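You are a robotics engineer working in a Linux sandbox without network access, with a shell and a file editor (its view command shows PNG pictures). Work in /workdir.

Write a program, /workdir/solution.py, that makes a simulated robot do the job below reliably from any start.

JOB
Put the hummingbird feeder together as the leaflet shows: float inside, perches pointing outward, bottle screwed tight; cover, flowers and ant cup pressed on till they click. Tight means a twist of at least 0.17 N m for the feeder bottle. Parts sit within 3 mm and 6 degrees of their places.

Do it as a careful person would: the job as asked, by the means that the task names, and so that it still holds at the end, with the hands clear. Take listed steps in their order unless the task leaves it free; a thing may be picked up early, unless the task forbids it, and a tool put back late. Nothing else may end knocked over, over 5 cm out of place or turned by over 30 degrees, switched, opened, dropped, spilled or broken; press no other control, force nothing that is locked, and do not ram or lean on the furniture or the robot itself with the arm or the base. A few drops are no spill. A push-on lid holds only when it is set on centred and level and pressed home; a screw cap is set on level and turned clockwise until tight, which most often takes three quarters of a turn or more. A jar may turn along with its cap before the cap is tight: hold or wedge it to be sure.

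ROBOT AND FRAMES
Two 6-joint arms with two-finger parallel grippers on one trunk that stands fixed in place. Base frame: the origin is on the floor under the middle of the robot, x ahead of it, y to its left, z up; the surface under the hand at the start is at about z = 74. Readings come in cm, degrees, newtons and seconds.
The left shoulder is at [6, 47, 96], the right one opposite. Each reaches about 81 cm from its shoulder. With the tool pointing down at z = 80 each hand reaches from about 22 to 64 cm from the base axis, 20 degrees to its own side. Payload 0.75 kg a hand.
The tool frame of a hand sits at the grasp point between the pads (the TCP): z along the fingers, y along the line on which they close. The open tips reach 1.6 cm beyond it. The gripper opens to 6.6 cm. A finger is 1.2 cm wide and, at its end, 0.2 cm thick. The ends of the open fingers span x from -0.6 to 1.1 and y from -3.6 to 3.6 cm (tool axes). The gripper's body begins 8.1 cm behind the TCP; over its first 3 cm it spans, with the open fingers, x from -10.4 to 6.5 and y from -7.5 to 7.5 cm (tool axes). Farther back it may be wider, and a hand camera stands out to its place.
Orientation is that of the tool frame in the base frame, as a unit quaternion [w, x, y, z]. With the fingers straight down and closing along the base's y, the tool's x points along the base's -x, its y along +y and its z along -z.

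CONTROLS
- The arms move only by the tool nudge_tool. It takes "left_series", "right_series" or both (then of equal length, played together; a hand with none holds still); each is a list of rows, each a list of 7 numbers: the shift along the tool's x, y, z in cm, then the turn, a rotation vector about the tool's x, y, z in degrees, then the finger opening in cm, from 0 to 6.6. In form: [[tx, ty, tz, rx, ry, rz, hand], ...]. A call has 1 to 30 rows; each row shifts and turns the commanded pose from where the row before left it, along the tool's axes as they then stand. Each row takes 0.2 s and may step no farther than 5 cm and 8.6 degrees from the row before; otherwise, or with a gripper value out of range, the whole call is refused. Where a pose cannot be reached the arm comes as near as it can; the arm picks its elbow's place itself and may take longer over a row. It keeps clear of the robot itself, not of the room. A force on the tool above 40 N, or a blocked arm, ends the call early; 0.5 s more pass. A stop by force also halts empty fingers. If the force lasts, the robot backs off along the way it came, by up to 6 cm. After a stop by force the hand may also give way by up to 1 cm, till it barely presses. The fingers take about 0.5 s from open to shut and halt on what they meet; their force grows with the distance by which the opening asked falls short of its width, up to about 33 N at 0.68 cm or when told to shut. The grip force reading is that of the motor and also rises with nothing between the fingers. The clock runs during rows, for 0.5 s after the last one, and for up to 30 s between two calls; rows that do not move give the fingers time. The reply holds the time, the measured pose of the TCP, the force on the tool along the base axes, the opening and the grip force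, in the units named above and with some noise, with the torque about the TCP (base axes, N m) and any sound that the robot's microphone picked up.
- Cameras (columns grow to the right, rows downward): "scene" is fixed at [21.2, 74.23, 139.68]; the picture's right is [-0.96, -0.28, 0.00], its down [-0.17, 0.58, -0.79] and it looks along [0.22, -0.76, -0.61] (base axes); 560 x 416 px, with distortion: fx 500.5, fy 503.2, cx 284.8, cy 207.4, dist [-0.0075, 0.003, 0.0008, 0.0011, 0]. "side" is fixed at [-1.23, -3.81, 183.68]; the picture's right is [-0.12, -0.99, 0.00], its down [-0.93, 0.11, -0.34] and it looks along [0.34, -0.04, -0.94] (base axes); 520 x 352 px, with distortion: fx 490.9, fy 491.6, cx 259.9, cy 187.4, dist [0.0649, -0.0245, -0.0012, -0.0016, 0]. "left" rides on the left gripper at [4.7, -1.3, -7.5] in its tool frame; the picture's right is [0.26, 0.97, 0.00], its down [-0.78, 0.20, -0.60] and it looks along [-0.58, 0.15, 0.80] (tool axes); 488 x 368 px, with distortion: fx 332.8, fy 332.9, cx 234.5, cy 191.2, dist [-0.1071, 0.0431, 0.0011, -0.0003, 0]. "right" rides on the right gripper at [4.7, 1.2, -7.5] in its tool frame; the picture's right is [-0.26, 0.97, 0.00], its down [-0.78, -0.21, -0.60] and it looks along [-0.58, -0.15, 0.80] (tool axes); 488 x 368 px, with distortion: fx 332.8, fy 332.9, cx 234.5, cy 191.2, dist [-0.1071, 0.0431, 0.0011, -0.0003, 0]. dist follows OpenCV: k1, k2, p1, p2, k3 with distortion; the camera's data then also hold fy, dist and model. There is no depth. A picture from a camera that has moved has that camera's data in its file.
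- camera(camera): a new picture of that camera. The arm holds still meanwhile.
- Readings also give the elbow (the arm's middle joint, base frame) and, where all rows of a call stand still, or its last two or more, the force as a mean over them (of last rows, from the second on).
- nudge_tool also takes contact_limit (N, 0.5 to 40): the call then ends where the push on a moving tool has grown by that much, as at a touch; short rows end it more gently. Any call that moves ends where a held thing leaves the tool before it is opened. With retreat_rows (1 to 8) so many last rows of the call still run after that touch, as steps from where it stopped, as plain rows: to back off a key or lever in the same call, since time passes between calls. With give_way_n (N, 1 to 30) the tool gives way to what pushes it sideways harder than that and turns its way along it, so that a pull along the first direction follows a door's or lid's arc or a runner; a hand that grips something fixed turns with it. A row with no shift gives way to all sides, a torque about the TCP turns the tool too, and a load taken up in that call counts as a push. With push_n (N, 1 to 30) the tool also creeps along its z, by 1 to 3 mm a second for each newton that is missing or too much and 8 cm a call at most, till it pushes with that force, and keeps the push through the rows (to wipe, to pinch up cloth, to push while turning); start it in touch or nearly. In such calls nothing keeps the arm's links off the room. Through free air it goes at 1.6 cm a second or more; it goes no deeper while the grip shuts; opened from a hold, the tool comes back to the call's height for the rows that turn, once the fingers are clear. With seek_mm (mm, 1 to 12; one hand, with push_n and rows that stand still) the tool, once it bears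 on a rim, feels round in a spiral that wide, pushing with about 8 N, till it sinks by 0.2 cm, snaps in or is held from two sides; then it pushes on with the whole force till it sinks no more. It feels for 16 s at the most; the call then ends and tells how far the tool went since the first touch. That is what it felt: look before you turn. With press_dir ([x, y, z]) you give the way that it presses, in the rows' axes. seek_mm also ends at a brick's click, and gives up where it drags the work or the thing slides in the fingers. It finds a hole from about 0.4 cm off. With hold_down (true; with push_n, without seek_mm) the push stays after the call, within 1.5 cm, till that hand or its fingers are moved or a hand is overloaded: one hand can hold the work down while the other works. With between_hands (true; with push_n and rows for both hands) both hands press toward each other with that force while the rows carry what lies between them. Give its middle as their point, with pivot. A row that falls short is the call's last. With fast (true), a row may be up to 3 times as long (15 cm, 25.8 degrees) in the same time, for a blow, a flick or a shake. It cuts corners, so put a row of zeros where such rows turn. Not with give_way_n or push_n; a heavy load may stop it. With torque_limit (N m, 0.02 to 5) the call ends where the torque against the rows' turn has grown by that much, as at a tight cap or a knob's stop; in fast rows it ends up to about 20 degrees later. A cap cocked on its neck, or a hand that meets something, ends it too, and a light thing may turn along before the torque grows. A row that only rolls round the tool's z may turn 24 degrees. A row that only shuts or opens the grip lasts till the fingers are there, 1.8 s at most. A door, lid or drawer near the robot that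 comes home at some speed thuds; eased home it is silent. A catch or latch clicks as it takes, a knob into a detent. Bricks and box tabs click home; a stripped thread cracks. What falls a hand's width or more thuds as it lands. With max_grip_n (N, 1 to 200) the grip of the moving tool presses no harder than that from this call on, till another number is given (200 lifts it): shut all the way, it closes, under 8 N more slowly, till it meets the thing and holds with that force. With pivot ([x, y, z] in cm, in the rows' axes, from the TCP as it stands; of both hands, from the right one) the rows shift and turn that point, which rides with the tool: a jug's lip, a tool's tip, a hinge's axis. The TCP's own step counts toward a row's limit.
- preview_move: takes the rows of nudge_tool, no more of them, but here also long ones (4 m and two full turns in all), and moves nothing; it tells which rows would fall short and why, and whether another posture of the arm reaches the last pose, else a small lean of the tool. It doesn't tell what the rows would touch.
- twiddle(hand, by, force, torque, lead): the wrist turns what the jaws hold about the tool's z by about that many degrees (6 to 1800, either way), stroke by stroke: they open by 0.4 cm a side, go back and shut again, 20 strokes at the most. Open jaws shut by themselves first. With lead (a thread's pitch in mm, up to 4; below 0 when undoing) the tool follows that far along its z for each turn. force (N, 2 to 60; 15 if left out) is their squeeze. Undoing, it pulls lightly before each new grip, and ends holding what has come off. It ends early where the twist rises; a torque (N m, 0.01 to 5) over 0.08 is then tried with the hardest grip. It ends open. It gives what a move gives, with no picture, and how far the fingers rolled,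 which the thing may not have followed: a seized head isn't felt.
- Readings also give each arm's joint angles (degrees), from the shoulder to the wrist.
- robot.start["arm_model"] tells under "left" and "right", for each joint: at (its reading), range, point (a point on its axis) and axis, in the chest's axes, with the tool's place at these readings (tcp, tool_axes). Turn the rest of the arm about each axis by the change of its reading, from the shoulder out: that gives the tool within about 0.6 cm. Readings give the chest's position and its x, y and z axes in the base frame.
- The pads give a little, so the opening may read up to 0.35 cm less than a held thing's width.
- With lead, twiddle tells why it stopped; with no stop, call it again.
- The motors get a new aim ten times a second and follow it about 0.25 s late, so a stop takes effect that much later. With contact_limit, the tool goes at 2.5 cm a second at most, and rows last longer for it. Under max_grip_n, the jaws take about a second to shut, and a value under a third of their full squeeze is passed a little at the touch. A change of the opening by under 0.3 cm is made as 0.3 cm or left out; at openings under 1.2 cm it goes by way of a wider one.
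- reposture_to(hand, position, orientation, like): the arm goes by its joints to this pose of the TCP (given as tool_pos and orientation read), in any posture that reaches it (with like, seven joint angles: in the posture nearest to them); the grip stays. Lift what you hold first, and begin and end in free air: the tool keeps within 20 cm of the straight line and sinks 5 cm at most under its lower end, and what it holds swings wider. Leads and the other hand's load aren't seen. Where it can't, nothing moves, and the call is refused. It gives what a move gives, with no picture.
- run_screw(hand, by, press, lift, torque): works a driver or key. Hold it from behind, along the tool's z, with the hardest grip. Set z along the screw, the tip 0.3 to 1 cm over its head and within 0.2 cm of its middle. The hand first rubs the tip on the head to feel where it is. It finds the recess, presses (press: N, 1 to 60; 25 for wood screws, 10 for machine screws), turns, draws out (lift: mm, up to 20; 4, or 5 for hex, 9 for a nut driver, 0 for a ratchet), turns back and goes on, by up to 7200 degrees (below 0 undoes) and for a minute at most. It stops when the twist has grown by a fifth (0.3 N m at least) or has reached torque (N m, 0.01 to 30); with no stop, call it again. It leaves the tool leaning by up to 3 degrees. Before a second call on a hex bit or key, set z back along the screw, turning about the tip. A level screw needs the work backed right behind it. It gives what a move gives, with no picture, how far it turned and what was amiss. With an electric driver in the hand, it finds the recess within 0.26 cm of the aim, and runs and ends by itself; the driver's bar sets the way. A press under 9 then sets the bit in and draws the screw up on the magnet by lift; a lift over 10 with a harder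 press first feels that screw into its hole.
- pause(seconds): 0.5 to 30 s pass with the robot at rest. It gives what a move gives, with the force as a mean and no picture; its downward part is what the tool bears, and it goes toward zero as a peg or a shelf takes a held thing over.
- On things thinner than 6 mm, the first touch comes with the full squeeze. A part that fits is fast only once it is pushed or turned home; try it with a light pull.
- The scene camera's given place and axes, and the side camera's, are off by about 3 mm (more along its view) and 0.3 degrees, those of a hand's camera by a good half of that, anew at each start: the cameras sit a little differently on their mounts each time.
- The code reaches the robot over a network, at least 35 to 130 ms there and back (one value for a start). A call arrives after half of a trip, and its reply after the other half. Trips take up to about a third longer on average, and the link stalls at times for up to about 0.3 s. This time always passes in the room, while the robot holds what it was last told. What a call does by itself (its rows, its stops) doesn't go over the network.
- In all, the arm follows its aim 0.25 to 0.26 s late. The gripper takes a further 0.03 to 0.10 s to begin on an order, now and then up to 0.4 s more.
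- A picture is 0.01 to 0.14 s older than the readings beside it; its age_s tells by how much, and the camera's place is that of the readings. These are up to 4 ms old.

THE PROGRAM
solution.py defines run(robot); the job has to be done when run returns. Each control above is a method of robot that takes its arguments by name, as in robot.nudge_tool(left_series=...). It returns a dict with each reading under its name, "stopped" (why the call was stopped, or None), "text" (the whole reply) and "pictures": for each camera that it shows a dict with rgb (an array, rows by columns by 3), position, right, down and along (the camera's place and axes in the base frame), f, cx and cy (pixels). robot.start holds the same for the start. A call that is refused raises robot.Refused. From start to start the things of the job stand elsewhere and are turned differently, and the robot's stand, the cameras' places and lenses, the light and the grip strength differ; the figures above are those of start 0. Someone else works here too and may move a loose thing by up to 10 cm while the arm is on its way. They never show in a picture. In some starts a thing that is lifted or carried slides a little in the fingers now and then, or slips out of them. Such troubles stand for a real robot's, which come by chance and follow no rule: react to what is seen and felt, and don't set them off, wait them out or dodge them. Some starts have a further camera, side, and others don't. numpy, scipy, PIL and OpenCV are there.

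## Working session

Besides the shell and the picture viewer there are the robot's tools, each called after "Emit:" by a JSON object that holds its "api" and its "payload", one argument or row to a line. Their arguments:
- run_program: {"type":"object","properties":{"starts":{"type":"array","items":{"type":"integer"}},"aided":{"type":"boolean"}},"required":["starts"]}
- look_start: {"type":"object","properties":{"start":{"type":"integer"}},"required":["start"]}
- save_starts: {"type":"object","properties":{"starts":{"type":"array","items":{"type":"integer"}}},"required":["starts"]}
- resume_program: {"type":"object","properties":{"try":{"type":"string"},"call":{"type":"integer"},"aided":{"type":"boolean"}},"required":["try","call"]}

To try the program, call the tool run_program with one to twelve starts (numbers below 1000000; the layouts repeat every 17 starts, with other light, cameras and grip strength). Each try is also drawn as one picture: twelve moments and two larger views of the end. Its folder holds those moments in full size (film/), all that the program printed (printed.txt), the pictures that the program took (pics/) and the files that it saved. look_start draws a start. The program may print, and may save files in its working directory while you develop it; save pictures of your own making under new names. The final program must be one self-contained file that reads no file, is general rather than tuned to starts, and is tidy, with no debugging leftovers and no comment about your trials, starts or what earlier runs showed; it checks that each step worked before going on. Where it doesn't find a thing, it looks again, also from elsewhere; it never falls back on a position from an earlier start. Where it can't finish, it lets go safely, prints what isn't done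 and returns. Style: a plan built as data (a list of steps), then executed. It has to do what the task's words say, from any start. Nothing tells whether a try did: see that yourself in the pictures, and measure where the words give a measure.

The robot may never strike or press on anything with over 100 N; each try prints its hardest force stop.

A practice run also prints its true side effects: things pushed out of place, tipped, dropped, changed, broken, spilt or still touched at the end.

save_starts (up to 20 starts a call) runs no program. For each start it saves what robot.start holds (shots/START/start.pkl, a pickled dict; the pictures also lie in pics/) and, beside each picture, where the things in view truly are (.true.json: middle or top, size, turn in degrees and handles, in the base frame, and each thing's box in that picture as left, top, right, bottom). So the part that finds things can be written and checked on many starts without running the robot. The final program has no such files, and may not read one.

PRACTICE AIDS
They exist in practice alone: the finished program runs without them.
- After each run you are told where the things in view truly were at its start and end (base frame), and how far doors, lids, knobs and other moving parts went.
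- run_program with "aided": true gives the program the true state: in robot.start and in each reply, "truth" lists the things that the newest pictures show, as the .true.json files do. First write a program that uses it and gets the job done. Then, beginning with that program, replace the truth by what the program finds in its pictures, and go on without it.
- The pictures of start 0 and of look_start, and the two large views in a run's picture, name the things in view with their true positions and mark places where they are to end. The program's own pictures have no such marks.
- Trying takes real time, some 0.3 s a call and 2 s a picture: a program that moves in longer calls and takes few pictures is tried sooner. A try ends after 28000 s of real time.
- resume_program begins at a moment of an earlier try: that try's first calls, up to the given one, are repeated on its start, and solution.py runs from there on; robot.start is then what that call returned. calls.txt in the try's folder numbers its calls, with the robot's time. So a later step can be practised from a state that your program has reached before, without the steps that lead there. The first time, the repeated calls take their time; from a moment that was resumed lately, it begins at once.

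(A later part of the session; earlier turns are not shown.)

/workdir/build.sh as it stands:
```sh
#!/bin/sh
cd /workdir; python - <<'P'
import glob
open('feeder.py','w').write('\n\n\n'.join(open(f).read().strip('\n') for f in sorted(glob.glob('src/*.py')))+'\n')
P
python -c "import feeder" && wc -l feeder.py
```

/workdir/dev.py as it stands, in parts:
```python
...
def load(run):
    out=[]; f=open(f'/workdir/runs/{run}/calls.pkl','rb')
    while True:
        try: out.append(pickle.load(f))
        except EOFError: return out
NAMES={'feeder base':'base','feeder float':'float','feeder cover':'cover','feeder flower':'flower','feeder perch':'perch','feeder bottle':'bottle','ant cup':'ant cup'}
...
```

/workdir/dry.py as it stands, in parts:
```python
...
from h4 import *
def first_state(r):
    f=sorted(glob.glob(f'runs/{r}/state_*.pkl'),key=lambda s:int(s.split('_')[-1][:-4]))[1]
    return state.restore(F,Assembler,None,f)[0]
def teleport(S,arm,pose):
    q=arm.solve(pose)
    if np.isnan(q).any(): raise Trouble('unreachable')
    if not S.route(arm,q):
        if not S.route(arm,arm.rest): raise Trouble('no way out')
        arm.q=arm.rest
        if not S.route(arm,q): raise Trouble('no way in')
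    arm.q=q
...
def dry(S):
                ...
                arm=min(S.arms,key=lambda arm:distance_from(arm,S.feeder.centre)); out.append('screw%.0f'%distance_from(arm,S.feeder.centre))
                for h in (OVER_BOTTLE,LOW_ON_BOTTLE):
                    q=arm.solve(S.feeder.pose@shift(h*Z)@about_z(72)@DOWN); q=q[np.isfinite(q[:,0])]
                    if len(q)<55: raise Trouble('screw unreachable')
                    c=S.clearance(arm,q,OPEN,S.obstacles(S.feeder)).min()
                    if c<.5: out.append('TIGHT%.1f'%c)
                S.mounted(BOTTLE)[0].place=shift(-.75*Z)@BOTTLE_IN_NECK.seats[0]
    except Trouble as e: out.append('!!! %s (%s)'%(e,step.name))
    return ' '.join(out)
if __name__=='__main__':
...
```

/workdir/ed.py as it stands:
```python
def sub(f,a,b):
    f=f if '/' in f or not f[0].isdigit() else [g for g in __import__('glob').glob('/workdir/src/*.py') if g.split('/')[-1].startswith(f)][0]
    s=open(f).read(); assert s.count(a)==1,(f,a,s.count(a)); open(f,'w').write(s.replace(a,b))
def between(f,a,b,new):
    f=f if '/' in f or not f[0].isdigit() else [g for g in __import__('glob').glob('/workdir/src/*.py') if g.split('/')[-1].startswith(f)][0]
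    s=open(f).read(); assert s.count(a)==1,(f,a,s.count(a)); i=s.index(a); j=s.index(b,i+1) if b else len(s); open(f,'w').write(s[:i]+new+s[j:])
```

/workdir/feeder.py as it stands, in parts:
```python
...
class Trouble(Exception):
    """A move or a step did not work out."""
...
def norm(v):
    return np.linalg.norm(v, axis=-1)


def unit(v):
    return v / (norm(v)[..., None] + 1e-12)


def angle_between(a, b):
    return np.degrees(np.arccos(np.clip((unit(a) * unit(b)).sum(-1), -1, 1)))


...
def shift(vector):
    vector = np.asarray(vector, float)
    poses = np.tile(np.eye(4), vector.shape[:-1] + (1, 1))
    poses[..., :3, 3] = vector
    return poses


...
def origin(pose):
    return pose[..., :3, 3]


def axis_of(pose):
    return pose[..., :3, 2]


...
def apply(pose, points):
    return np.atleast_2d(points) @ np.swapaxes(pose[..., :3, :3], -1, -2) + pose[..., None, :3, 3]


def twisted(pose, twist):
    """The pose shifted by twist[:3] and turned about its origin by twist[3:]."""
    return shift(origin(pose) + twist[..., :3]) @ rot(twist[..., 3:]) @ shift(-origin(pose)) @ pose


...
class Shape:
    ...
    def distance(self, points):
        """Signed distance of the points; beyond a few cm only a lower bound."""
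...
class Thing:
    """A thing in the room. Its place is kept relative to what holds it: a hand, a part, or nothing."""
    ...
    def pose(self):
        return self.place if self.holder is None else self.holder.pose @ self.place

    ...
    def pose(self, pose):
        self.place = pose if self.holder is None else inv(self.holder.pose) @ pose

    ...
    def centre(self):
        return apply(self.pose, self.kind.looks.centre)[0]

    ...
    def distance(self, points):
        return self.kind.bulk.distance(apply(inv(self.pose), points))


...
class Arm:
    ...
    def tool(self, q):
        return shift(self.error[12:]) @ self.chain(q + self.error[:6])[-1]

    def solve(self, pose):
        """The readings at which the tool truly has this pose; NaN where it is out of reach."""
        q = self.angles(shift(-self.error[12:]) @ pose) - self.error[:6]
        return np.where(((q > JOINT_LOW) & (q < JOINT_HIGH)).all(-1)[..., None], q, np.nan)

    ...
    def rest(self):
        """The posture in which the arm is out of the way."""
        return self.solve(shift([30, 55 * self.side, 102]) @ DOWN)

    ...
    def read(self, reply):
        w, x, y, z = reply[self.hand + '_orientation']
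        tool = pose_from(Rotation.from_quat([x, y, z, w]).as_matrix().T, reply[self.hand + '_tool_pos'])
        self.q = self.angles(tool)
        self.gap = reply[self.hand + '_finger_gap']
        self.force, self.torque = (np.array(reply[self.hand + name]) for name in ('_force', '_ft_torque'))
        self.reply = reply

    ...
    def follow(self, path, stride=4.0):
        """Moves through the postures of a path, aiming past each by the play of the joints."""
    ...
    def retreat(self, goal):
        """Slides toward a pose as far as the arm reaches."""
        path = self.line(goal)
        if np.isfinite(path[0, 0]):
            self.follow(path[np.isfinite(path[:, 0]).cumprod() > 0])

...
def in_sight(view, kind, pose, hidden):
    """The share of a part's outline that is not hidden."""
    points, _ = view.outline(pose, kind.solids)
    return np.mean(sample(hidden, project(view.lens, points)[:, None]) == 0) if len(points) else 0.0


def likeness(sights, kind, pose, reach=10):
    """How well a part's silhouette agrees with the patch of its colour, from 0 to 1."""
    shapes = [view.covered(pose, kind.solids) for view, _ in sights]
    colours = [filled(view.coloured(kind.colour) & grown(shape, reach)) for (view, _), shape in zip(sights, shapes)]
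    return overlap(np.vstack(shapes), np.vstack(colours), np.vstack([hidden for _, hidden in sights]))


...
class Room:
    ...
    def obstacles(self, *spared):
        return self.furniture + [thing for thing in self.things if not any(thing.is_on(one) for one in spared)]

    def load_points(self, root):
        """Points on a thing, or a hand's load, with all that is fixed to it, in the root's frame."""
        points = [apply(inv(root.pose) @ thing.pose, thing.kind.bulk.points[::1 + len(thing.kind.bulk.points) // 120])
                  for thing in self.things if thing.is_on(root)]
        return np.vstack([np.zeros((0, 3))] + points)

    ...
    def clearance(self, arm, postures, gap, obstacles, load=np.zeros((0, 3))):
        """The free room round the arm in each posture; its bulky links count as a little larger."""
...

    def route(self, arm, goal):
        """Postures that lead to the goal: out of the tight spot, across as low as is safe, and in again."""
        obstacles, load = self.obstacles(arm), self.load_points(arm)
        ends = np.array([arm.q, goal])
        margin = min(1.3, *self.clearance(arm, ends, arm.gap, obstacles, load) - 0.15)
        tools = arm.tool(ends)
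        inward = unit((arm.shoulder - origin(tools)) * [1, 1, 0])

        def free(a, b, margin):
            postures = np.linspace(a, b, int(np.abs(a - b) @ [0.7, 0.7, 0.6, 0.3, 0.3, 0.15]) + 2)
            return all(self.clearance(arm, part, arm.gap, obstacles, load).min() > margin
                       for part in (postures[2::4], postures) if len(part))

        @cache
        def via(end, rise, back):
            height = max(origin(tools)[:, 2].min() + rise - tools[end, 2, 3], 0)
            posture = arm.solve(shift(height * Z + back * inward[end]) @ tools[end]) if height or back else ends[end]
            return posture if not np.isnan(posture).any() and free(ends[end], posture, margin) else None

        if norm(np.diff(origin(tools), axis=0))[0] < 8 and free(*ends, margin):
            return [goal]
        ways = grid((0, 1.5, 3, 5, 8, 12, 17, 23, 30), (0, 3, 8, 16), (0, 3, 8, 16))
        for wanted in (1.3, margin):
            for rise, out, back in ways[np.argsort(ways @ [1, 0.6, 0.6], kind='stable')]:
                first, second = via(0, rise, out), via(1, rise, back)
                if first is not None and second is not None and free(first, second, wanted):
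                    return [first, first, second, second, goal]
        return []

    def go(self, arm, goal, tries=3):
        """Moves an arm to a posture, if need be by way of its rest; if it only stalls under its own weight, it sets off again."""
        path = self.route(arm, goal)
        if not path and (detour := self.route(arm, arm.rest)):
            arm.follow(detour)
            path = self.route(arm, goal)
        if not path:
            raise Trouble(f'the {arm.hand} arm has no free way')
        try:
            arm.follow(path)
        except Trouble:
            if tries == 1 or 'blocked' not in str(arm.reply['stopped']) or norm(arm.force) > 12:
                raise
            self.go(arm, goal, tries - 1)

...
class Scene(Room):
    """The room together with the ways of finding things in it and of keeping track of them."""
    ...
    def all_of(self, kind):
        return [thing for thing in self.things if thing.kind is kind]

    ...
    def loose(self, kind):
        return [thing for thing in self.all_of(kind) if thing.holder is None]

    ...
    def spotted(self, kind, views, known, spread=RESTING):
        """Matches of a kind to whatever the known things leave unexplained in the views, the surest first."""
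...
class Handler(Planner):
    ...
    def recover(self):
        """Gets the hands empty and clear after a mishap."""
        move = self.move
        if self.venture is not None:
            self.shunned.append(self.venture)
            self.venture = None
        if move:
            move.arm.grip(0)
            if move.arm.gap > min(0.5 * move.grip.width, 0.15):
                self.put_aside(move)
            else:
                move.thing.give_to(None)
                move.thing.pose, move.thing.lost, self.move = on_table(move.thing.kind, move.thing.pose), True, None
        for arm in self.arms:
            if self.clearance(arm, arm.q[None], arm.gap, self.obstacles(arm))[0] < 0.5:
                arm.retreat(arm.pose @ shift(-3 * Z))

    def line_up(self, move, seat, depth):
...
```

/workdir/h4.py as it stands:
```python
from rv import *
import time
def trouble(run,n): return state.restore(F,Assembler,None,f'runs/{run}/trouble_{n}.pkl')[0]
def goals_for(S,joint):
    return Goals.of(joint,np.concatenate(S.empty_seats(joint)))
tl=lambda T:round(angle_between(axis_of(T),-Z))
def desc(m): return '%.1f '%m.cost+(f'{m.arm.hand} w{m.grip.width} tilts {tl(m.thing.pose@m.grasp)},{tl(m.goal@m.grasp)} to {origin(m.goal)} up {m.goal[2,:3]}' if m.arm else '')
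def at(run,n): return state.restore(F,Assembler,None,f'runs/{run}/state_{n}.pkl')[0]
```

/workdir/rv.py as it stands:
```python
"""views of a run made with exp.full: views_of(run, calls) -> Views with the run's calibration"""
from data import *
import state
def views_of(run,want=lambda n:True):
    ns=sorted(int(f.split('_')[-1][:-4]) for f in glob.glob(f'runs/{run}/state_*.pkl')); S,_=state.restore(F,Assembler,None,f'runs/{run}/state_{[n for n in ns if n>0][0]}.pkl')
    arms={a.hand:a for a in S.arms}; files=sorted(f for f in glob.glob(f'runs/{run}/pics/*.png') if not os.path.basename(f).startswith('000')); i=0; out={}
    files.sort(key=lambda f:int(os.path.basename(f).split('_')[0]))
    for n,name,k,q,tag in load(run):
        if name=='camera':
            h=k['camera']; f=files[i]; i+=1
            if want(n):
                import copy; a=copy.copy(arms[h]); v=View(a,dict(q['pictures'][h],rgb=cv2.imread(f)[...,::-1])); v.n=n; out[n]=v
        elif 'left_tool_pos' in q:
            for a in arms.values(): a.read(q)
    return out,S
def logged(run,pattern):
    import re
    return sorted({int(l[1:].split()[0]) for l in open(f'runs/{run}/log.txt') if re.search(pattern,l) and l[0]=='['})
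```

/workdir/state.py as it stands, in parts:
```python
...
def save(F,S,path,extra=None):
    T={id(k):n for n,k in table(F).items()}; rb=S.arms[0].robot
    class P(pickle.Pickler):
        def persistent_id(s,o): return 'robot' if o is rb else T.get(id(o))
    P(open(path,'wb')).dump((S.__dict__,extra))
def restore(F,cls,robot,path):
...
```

```bash
cd /workdir && cat > j20.py <<'E'
"""discovery on the sweep pictures against the truth, for several variants"""
from h4 import *
from dev import NAMES
import collections
def rival_discover(self, kind, views):
    matches = [match for match in self.spotted(kind, views, self.things) if match.score > 0.45]
    for match in matches:
        thing = Thing(kind, match.pose)
        apart = all(other.distance(thing.centre[None]) > 0.4 * kind.looks.radius for other in self.things if other.kind not in BLOCKS)
        if apart and len(self.all_of(kind)) < kind.count:
            sights = [(view, view.blocked) for view in views if in_sight(view, kind, match.pose, view.blocked) > 0]
            rivals = [rival.pose for rival in matches if norm(Thing(kind, rival.pose).centre - thing.centre) < 1.5]
            thing.pose = max(rivals, key=lambda pose: fit(sights, kind, pose, RESTING, (3, 2)).share)
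            thing.lost = match.score < 0.65 or thing.lies_oddly
            self.things.append(thing)
def judge(things,T):
    out=[]
    for th in things:
        if th.kind not in PARTS[1:]: continue
        name=th.kind.name; c=apply(th.pose,np.array({'perch':[1.4,0,-.75],'bottle':[0,0,6.35],'ant cup':[0,0,1.9]}.get(name,th.kind.looks.centre)))[0]
        t=min((t for t in T if NAMES.get(t['name'])==name),key=lambda t:norm(c-t['centre'])); tilt=angle_between(axis_of(th.pose),Z)
        if norm(c-t['centre'])>2 or abs(tilt-t['tilt'])>15: out.append('%s%s %.0f/%.0f d%.1f z%.1f'%(name,'(lost)' if th.lost else '',tilt,t['tilt'],norm(c-t['centre']),t['centre'][2]))
    return out+(['MISSING'] if sum(t.kind in PARTS[1:] for t in things)<12 else [])
for d in sorted(glob.glob(sys.argv[1])):
    run=d[5:]; L=load(run); cams=[c for c in L if c[1]=='camera'][:16]; T=[t for c in cams for t in c[3].get('truth') or []]; cams=[c[0] for c in cams]
    V,S=views_of(run,lambda n:n in cams); res=[judge(S.things,T)]
    for f in (Scene.discover,rival_discover):
        S.things=[t for t in S.things if t.kind is BASE]
        for kind in PARTS[1:]: f(S,kind,[V[n] for n in cams])
        res.append(judge(S.things,T))
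    if any(res): print(run,*res,sep='\n     ',flush=True)
E
(python j20.py 'runs/036_start*' > a.txt &) ; python j20.py 'runs/037_start*' > b.txt; sleep 5; cat a.txt b.txt
```

```text
036_start132
     []
     ['ant cup(lost) 141/0 d0.8 z75.9']
     ['ant cup(lost) 141/0 d0.8 z75.9']
036_start134
     ['flower(lost) 180/0 d1.0 z75.2']
     ['MISSING']
     ['MISSING']
036_start136
     ['flower(lost) 180/0 d0.6 z75.2', 'float(lost) 133/0 d0.3 z74.9']
     ['flower(lost) 180/0 d0.8 z75.2', 'float(lost) 133/0 d0.9 z74.9']
     ['flower(lost) 180/0 d0.8 z75.2', 'float(lost) 133/0 d0.9 z74.9']
036_start137
     ['float(lost) 133/0 d0.4 z74.9']
     ['float(lost) 133/0 d0.3 z74.9']
     ['float(lost) 133/0 d0.3 z74.9']
036_start138
     []
     ['ant cup(lost) 141/0 d1.6 z75.9']
     ['ant cup(lost) 141/0 d1.6 z75.9']
037_start141
     []
     ['float(lost) 133/0 d1.3 z74.9']
     []
037_start144
     ['flower(lost) 180/0 d1.6 z75.2']
     ['flower(lost) 180/0 d0.4 z75.2']
     ['flower(lost) 180/0 d0.4 z75.2']
037_start145
     ['perch(lost) 180/10 d0.8 z75.3']
     ['perch(lost) 180/10 d0.8 z75.3', 'float(lost) 180/0 d1.5 z74.9']
     ['perch(lost) 180/10 d0.8 z75.3']
037_start147
     ['perch 38/10 d0.8 z75.3']
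     ['perch 38/10 d0.8 z75.3']
     ['perch 38/10 d0.8 z75.3']
037_start149
     ['ant cup(lost) 141/0 d0.7 z75.9']
     ['ant cup(lost) 141/0 d0.7 z75.9']
     ['ant cup(lost) 141/0 d0.7 z75.9']
037_start150
     []
     ['flower(lost) 180/0 d1.0 z75.2']
     ['flower(lost) 180/0 d1.0 z75.2']
037_start151
     []
     ['MISSING']
     ['MISSING']
```

```bash
cd /workdir; ls scratch/src_036b; diff <(cat scratch/src_036b/*.py) <(cat src/*.py) | head -120; for r in 036_start134 037_start151; do grep -n "STEP 1 " runs/$r/log.txt | cut -c1-60; done; grep -n "STEP 1 " runs/037_start150/log.txt | cut -c1-60
```

```text
00_geometry.py
10_parts.py
20_arm.py
30_vision.py
35_recognition.py
40_calibration.py
50_room.py
60_scene.py
70_planner.py
80_skills.py
90_assembly.py
81c81
<     return points @ np.swapaxes(pose[..., :3, :3], -1, -2) + pose[..., None, :3, 3]
---
>     return np.atleast_2d(points) @ np.swapaxes(pose[..., :3, :3], -1, -2) + pose[..., None, :3, 3]
173a174
>     `clarity` is less than 1 for a thing that is seen through, so that its outline shows only in part.
184a186
>     clarity: float = 1.0
247c249
<     rests=[np.eye(4), turn(Y, 90)],
---
>     rests=[np.eye(4), turn(Y, 90)], clarity=0.7,
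582,583c584,585
< CONTRAST = {'red': (1, -0.6, -0.4), 'pink': (1, -0.6, -0.4), 'green': (-0.8, 0.7, -0.2), 'yellow': (0.5, 0.5, -1),
<             'tan': (1, 0, -1), 'white': (1 / 3, 1 / 3, 1 / 3), 'dark': (-1 / 3, -1 / 3, -1 / 3)}
---
> CONTRASTS = {'red': [(1, -0.6, -0.4)], 'pink': [(1, -0.6, -0.4), (0, 0, 0.4)], 'green': [(-0.8, 0.7, -0.2)],
>              'yellow': [(0.5, 0.5, -1)], 'tan': [(1, 0, -1)], 'white': [(1 / 3,) * 3], 'dark': [(-1 / 3,) * 3]}
600c602
<         return (warm > 0.06) & (cool < 0.06) | (level > 250)
---
>         return (warm > 0.06) & (warm < 0.5) & (cool < 0.06) | (level > 250)
712,713c714,715
<         level = strip @ np.float32(CONTRAST[colour])
<         drop = level[:, 4:-8] - level[:, 8:-4]
---
>         level = strip @ np.float32(CONTRASTS[colour]).T
>         drop = (level[:, 4:-8] - level[:, 8:-4]).max(-1)
715c717
<             drop *= level[:, 2:-10] > 0.65 * level[:, 10:-2]
---
>             drop *= level[:, 2:-10, 0] > 0.65 * level[:, 10:-2, 0]
723c725
<         before, at, after = (np.abs(level[rows, best + k + 5] - level[rows, best + k + 7]) for k in (-1, 0, 1))
---
>         before, at, after = (norm(level[rows, best + k + 5] - level[rows, best + k + 7]) for k in (-1, 0, 1))
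874a877,883
> def likeness(sights, kind, pose, reach=10):
>     """How well a part's silhouette agrees with the patch of its colour, from 0 to 1."""
>     shapes = [view.covered(pose, kind.solids) for view, _ in sights]
>     colours = [filled(view.coloured(kind.colour) & grown(shape, reach)) for (view, _), shape in zip(sights, shapes)]
>     return overlap(np.vstack(shapes), np.vstack(colours), np.vstack([hidden for _, hidden in sights]))
> 
> 
882,884c891
<     shapes = [view.covered(match.pose, kind.solids) for view, _ in sights]
<     colours = [filled(view.coloured(kind.colour) & grown(shape, reach)) for (view, _), shape in zip(sights, shapes)]
<     match.score = (match.share + overlap(np.vstack(shapes), np.vstack(colours), np.vstack([s[1] for s in sights]))) / 2
---
>     match.score = (match.share + likeness(sights, kind, match.pose, reach)) / 2
1174a1182
> LONG_SLIDES = shift(grid((-1, 0, 1), [0], (0, 0.7, 1.4)))
1388,1390c1396,1399
<             slid = max((fit([(view, hidden)], kind, pose, SLID, (14, 9, 5, 3, 2), tool[:3, :3], worth=50)
<                         for pose in (thing.pose, *poses[np.argsort(overlaps)[-2:]])), key=lambda match: match.share)
<             if slid.share > max(match.share + 0.15, 0.6) and slid.points > 1.1 * match.points:
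---
>             starts = (*poses[np.argsort(overlaps)[-2:]], *tool @ LONG_SLIDES @ thing.place)
>             slid = max((fit([(view, hidden)], kind, pose, SLID, (14, 9, 5, 3, 2), tool[:3, :3], worth=50) for pose in starts),
>                        key=lambda slid: slid.share * (slid.points > 1.1 * match.points))
>             if slid.share > max(match.share + 0.15, 0.6 * kind.clarity) and slid.points > 1.1 * match.points:
1401c1410
<             return min(match.score, match.share - 0.05) > 0.55
---
>             return match.share > 0.75 or match.share > 0.6 and match.score > 0.55
1498c1507
<         """The cost of each goal with each chosen grasp; a part is best held toward the camera and pressed from above."""
---
>         """The cost of each goal with each chosen grasp; a part is best pointed toward the camera and pressed from above."""
1501c1510
<         unseen = np.maximum(0.2 - apply(inv(poses[chosen]), thing.kind.looks.centre)[:, 0, 0], 0)
---
>         unseen = np.maximum(0.2 - origin(inv(poses[chosen]))[:, 0], 0)
1761c1770,1771
<         if self.measure_held(view, thing).share < 0.25 and in_sight(view, thing.kind, thing.pose, self.sight(view, thing)[1]) > 0.3:
---
>         share, (_, hidden) = self.measure_held(view, thing).share, self.sight(view, thing)
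>         if share < 0.3 and in_sight(view, thing.kind, thing.pose, hidden) > 0.3:
1865c1875,1878
<         """Puts the held part into its seat and lets go. Where it meets the rim, it tries spots round about."""
---
>         """Puts the held part into its seat and lets go. Where it meets the rim, it tries spots round about.
> 
>         A rim that is met too early shows that the part hangs lower than was thought.
>         """
1877a1891,1892
>                 excess = max(height - joint.depth - 0.1, 0)
>                 home, height = shift(excess * Z) @ home, height - excess
1919c1934
<             seated = [part for part in parts if norm(twist_to(part.pose, goals.poses) / SEATED_WITHIN).min() < 1]
---
>             seated = [part for part in parts if norm(twist_to(part.pose, goals.poses) / SEATED_WITHIN).min() < kind.clarity ** -2]
3:[106 t=174 cpu=14] STEP 1 set the float on its pin
3:[105 t=174 cpu=12] STEP 1 set the float on its pin
3:[70 t=114 cpu=7] STEP 1 set the float on its pin
```

```bash
cd /workdir && sed -e 's/^for d in sorted(glob.glob(sys.argv\[1\])):/def old_apply(pose,points): return points @ np.swapaxes(pose[..., :3, :3], -1, -2) + pose[..., None, :3, 3]\nnew_apply=F.apply\ndef old_discover(S,k,v):\n    F.apply=old_apply; Scene.discover(S,k,v); F.apply=new_apply\nfor d in ["runs\/"+r for r in sys.argv[1:]]:/' -e 's/for f in (Scene.discover,rival_discover)/for f in (old_discover,Scene.discover)/' j20.py > j21.py; python j21.py 036_start132 036_start138 037_start141 037_start145 037_start150 036_start136
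```

```text
036_start132
     []
     []
     ['ant cup(lost) 141/0 d0.8 z75.9']
036_start138
     []
     []
     ['ant cup(lost) 141/0 d1.6 z75.9']
037_start141
     []
     []
     ['float(lost) 133/0 d1.3 z74.9']
037_start145
     ['perch(lost) 180/10 d0.8 z75.3']
     ['perch(lost) 180/10 d0.8 z75.3']
     ['perch(lost) 180/10 d0.8 z75.3', 'float(lost) 180/0 d1.5 z74.9']
037_start150
     []
     []
     ['flower(lost) 180/0 d1.0 z75.2']
036_start136
     ['flower(lost) 180/0 d0.6 z75.2', 'float(lost) 133/0 d0.3 z74.9']
     ['flower(lost) 180/0 d0.6 z75.2', 'float(lost) 133/0 d0.3 z74.9']
     ['flower(lost) 180/0 d0.8 z75.2', 'float(lost) 133/0 d0.9 z74.9']
```

```bash
cd /workdir && cat > k8.py <<'E'
from dry import *
import dry as D, pickle
S=first_state('033_start47'); ot=D.teleport
def tp(S,arm,pose):
    try: ot(S,arm,pose)
    except Trouble:
        state.save(F,S,'scratch/noway.pkl',(arm.hand,pose)); print('fail',arm.hand,'from',origin(arm.pose),tl(arm.pose),arm.q,'to',origin(pose),tl(pose),[t.kind.name for t in S.load(arm)]); raise
D.teleport=tp
print(dry(S))
E
python k8.py
```

```text
fail right from [ 51.62 -32.63  80.41] 45 [ 3.46 51.49 70.03 35.52 83.77 52.7 ] to [ 49.34 -28.68  81.05] 0 []
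floL0/0 covL0/0 floL7/7 floL0/0 floL0/0 floL38/45> floL38/30 [-37 R 0/0 ->48,-48] perR28/10 perR38/0 perR33/5 perR15/15> perR28/10 botR7/8> botR38/53 screw42 antR12/12> antR51/45> antR0/0 !!! no way out (press the ant cup on)
```

```bash
cd /workdir && cat > k9.py <<'E'
from h4 import *
S,(hand,pose)=state.restore(F,Assembler,None,'scratch/noway.pkl'); arm=[a for a in S.arms if a.hand==hand][0]
print('gap',arm.gap,'feeder',S.feeder.centre,'cup',S.loose(CUP)[0].centre,S.loose(CUP)[0].pose[2,:3], 'tool axis',axis_of(arm.pose), 'x',arm.pose[:3,0])
obs=S.obstacles(arm)
def who(q):
    c=[(round(float(S.clearance(arm,q[None],arm.gap,[o])[0]),2),o.kind.name) for o in obs]; return sorted(c)[:2]
print('now',who(arm.q)); print('goal',who(arm.solve(pose)))
inward=unit((arm.shoulder-origin(arm.pose))*[1,1,0])
for h in (1.5,3,5,8,12,17,23):
    for b in (0,3,8):
        q=arm.solve(shift(h*Z+b*inward)@arm.pose); print(h,b,'unreach' if np.isnan(q).any() else who(q),end=' | ')
    print()
for d in (2,4,6,9): print(d,who(arm.solve(arm.pose@shift(-d*Z))))
E
python k9.py
```

```text
gap 5.8999999999999995 feeder [ 48.   -48.4   76.51] cup [ 49.48 -28.92  74.93] [0. 0. 1.] tool axis [-0.35  0.61 -0.71] x [-0.35  0.61  0.71]
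now [(0.38, 'ledge'), (0.77, 'bottle')]
goal [(3.2, 'ant cup'), (5.07, 'feeder')]
1.5 0 [(0.1, 'ledge'), (0.77, 'bottle')] | 1.5 3 [(-0.69, 'bottle'), (1.83, 'ledge')] | 1.5 8 [(-2.36, 'bottle'), (0.91, 'feeder')] | 
3 0 [(-1.03, 'ledge'), (0.77, 'bottle')] | 3 3 [(-0.57, 'bottle'), (1.83, 'ledge')] | 3 8 [(-2.36, 'bottle'), (2.41, 'feeder')] | 
5 0 [(-1.03, 'ledge'), (1.87, 'bottle')] | 5 3 [(0.93, 'bottle'), (1.83, 'ledge')] | 5 8 [(-2.33, 'bottle'), (4.23, 'feeder')] | 
8 0 [(-1.03, 'ledge'), (3.44, 'bottle')] | 8 3 [(1.83, 'ledge'), (2.54, 'bottle')] | 8 8 [(-2.33, 'bottle'), (6.6, 'ledge')] | 
12 0 [(-1.03, 'ledge'), (5.11, 'bottle')] | 12 3 [(1.83, 'ledge'), (3.48, 'bottle')] | 12 8 [(0.53, 'bottle'), (6.6, 'ledge')] | 
17 0 [(-1.03, 'ledge'), (5.53, 'bottle')] | 17 3 [(1.83, 'ledge'), (5.31, 'bottle')] | 17 8 [(5.31, 'bottle'), (6.6, 'ledge')] | 
23 0 [(-1.03, 'ledge'), (5.97, 'wall')] | 23 3 [(1.83, 'ledge'), (8.83, 'wall')] | 23 8 [(6.6, 'ledge'), (11.31, 'bottle')] | 
2 [(-0.33, 'ledge'), (0.37, 'bottle')]
4 [(-1.23, 'ledge'), (0.43, 'bottle')]
6 [(-2.65, 'ledge'), (0.37, 'bottle')]
9 [(-4.22, 'ledge'), (1.82, 'bottle')]
```

```bash
cd /workdir && grep -n "route(" *.py src/*.py | grep -v "^feeder\|^olddry" | cut -c1-150; python - <<'E'
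from ed import *
sub('50','''    def route(self, arm, goal):
        """Postures that lead to the goal: out of the tight spot, across as low as is safe, and in again."""
        obstacles, load = self.obstacles(arm), self.load_points(arm)
        ends = np.array([arm.q, goal])
''','''    def route(self, arm, start, goal):
        """Postures that lead to the goal: up and toward the shoulder, across as low as is safe, and down again."""
        obstacles, load = self.obstacles(arm), self.load_points(arm)
        ends = np.array([start, goal])
''')
between('50',"    def go(self, arm, goal, tries=3):","        try:\n            arm.follow(path)",'''    def way_out(self, arm, start):
        """Small steps that lead from a posture in a tight spot to ever more room."""
        obstacles, load, path = self.obstacles(arm), self.load_points(arm), [start]
        for _ in range(10):
            steps = arm.solve(twisted(arm.tool(path[-1]), self.random.normal(0, 1, (100, 6)) * [1.2, 1.2, 1.2, 3, 3, 3]))
            steps = np.vstack([path[-1], steps[np.isfinite(steps[:, 0])]])
            room = self.clearance(arm, np.linspace(path[-1], steps, 4), arm.gap, obstacles, load)
            best = np.where(room.min(0) > room[0] - 0.1, room[-1], -np.inf).argmax()
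            if best and room[0, 0] < 4:
                path.append(steps[best])
        return path

    def detour(self, arm, goal):
        """A route that first leaves the tight spots at both its ends, and if need be leads by way of the arm's rest."""
        out, back = self.way_out(arm, arm.q), self.way_out(arm, goal)[::-1]
        for stops in ([out[-1], back[0]], [out[-1], arm.rest, back[0]]):
            legs = [self.route(arm, start, end) for start, end in zip(stops, stops[1:])]
            if all(legs):
                return out[1:] + sum(legs, []) + back[1:]
        raise Trouble(f'the {arm.hand} arm has no free way')

    def go(self, arm, goal, tries=3):
        """Moves an arm to a posture; if it only stalls under its own weight, it sets off again."""
        path = self.route(arm, arm.q, goal) or self.detour(arm, goal)
''')
sub('80','''            if self.clearance(arm, arm.q[None], arm.gap, self.obstacles(arm))[0] < 0.5:
                arm.retreat(arm.pose @ shift(-3 * Z))
''','''            back = arm.pose @ shift(-3 * Z)
            here, there = self.clearance(arm, np.array([arm.q, np.nan_to_num(arm.solve(back))]), arm.gap, self.obstacles(arm))
            if here < min(there, 0.5):
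                arm.retreat(back)
''')
s=open('dry.py').read()
a=s.index("    if not S.route(arm,q):"); b=s.index("    arm.q=q\n")
s=s[:a]+"    if not S.route(arm,arm.q,q): p=S.detour(arm,q); DET.append(len(p))\n"+s[b:]
s=s.replace("def first_state","DET=[]\ndef first_state").replace("    return ' '.join(out)","    out.append('detours %s'%DET); DET.clear()\n    return ' '.join(out)")
open('dry.py','w').write(s)
E
./build.sh; cat >> k9.py <<'E'
t0=time.time(); p=S.detour(arm,arm.solve(pose)); print('%.1fs'%(time.time()-t0))
for q in p: print(origin(arm.tool(q)),tl(arm.tool(q)),who(q))
E
python k9.py | tail -24
```

```text
dry.py:10:    if not S.route(arm,q):
dry.py:11:        if not S.route(arm,arm.rest): raise Trouble('no way out')
dry.py:13:        if not S.route(arm,q): raise Trouble('no way in')
src/50_room.py:39:    def route(self, arm, goal):
src/50_room.py:70:        path = self.route(arm, goal)
src/50_room.py:71:        if not path and (detour := self.route(arm, arm.rest)):
src/50_room.py:73:            path = self.route(arm, goal)
2173 feeder.py
now [(0.38, 'ledge'), (0.77, 'bottle')]
goal [(3.2, 'ant cup'), (5.07, 'feeder')]
1.5 0 [(0.1, 'ledge'), (0.77, 'bottle')] | 1.5 3 [(-0.69, 'bottle'), (1.83, 'ledge')] | 1.5 8 [(-2.36, 'bottle'), (0.91, 'feeder')] | 
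3 0 [(-1.03, 'ledge'), (0.77, 'bottle')] | 3 3 [(-0.57, 'bottle'), (1.83, 'ledge')] | 3 8 [(-2.36, 'bottle'), (2.41, 'feeder')] | 
5 0 [(-1.03, 'ledge'), (1.87, 'bottle')] | 5 3 [(0.93, 'bottle'), (1.83, 'ledge')] | 5 8 [(-2.33, 'bottle'), (4.23, 'feeder')] | 
8 0 [(-1.03, 'ledge'), (3.44, 'bottle')] | 8 3 [(1.83, 'ledge'), (2.54, 'bottle')] | 8 8 [(-2.33, 'bottle'), (6.6, 'ledge')] | 
12 0 [(-1.03, 'ledge'), (5.11, 'bottle')] | 12 3 [(1.83, 'ledge'), (3.48, 'bottle')] | 12 8 [(0.53, 'bottle'), (6.6, 'ledge')] | 
17 0 [(-1.03, 'ledge'), (5.53, 'bottle')] | 17 3 [(1.83, 'ledge'), (5.31, 'bottle')] | 17 8 [(5.31, 'bottle'), (6.6, 'ledge')] | 
23 0 [(-1.03, 'ledge'), (5.97, 'wall')] | 23 3 [(1.83, 'ledge'), (8.83, 'wall')] | 23 8 [(6.6, 'ledge'), (11.31, 'bottle')] | 
2 [(-0.33, 'ledge'), (0.37, 'bottle')]
4 [(-1.23, 'ledge'), (0.43, 'bottle')]
6 [(-2.65, 'ledge'), (0.37, 'bottle')]
9 [(-4.22, 'ledge'), (1.82, 'bottle')]
3.0s
[ 51.14 -31.79  81.99] 39 [(1.56, 'bottle'), (1.77, 'ledge')]
[ 50.59 -30.44  81.77] 35 [(3.17, 'bottle'), (3.37, 'ant cup')]
[ 50.43 -28.87  84.1 ] 33 [(3.69, 'bottle'), (4.33, 'ledge')]
[ 50.03 -28.96  84.23] 35 [(4.39, 'ledge'), (4.51, 'bottle')]
[ 47.26 -30.1   84.23] 35 [(1.53, 'bottle'), (5.01, 'feeder')]
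[ 47.26 -30.1   84.23] 35 [(1.53, 'bottle'), (5.01, 'feeder')]
[ 42.03 -32.15  83.3 ] 1 [(4.65, 'bottle'), (5.0, 'ant cup')]
[ 42.03 -32.15  83.3 ] 1 [(4.65, 'bottle'), (5.0, 'ant cup')]
[ 49.43 -29.11  83.3 ] 1 [(4.7, 'ant cup'), (5.12, 'feeder')]
[ 49.34 -28.68  81.05] 0 [(3.2, 'ant cup'), (5.07, 'feeder')]
```

```bash
cd /workdir && python - <<'E'
from ed import *
sub('80','''            back = arm.pose @ shift(-3 * Z)
            here, there = self.clearance(arm, np.array([arm.q, np.nan_to_num(arm.solve(back))]), arm.gap, self.obstacles(arm))
            if here < min(there, 0.5):
                arm.retreat(back)
''','''            if self.clearance(arm, arm.q[None], arm.gap, self.obstacles(arm))[0] < 0.5:
                arm.retreat(arm.pose @ shift(-3 * Z))
''')
sub('50','''            best = np.where(room.min(0) > room[0] - 0.1, room[-1], -np.inf).argmax()
            if best and room[0, 0] < 4:
                path.append(steps[best])
''','''            if room[0, 0] > 4:
                break
            path.append(steps[np.where(room.min(0) > room[0] - 0.1, room[-1], -np.inf).argmax()])
''')
sub('35','''def likeness(sights, kind, pose, reach=10):''','''def likeness(sights, kind, pose, reach):''')
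E
./build.sh; python k9.py | tail -11
cat solution.py; rm -rf scratch/src_038; cp -r src scratch/src_038
```

```text
2171 feeder.py
1.3s
[ 51.14 -31.79  81.99] 39 [(1.56, 'bottle'), (1.77, 'ledge')]
[ 50.59 -30.44  81.77] 35 [(3.17, 'bottle'), (3.37, 'ant cup')]
[ 50.43 -28.87  84.1 ] 33 [(3.69, 'bottle'), (4.33, 'ledge')]
[ 50.03 -28.96  84.23] 35 [(4.39, 'ledge'), (4.51, 'bottle')]
[ 47.26 -30.1   84.23] 35 [(1.53, 'bottle'), (5.01, 'feeder')]
[ 47.26 -30.1   84.23] 35 [(1.53, 'bottle'), (5.01, 'feeder')]
[ 45.56 -28.79  84.14] 4 [(5.02, 'ant cup'), (5.04, 'feeder')]
[ 45.56 -28.79  84.14] 4 [(5.02, 'ant cup'), (5.04, 'feeder')]
[ 48.29 -27.54  84.14] 4 [(5.02, 'ant cup'), (5.66, 'feeder')]
[ 49.34 -28.68  81.05] 0 [(3.2, 'ant cup'), (5.07, 'feeder')]
import sys; sys.path.insert(0,'/workdir')
from exp import *
def run(robot): full(robot)
```

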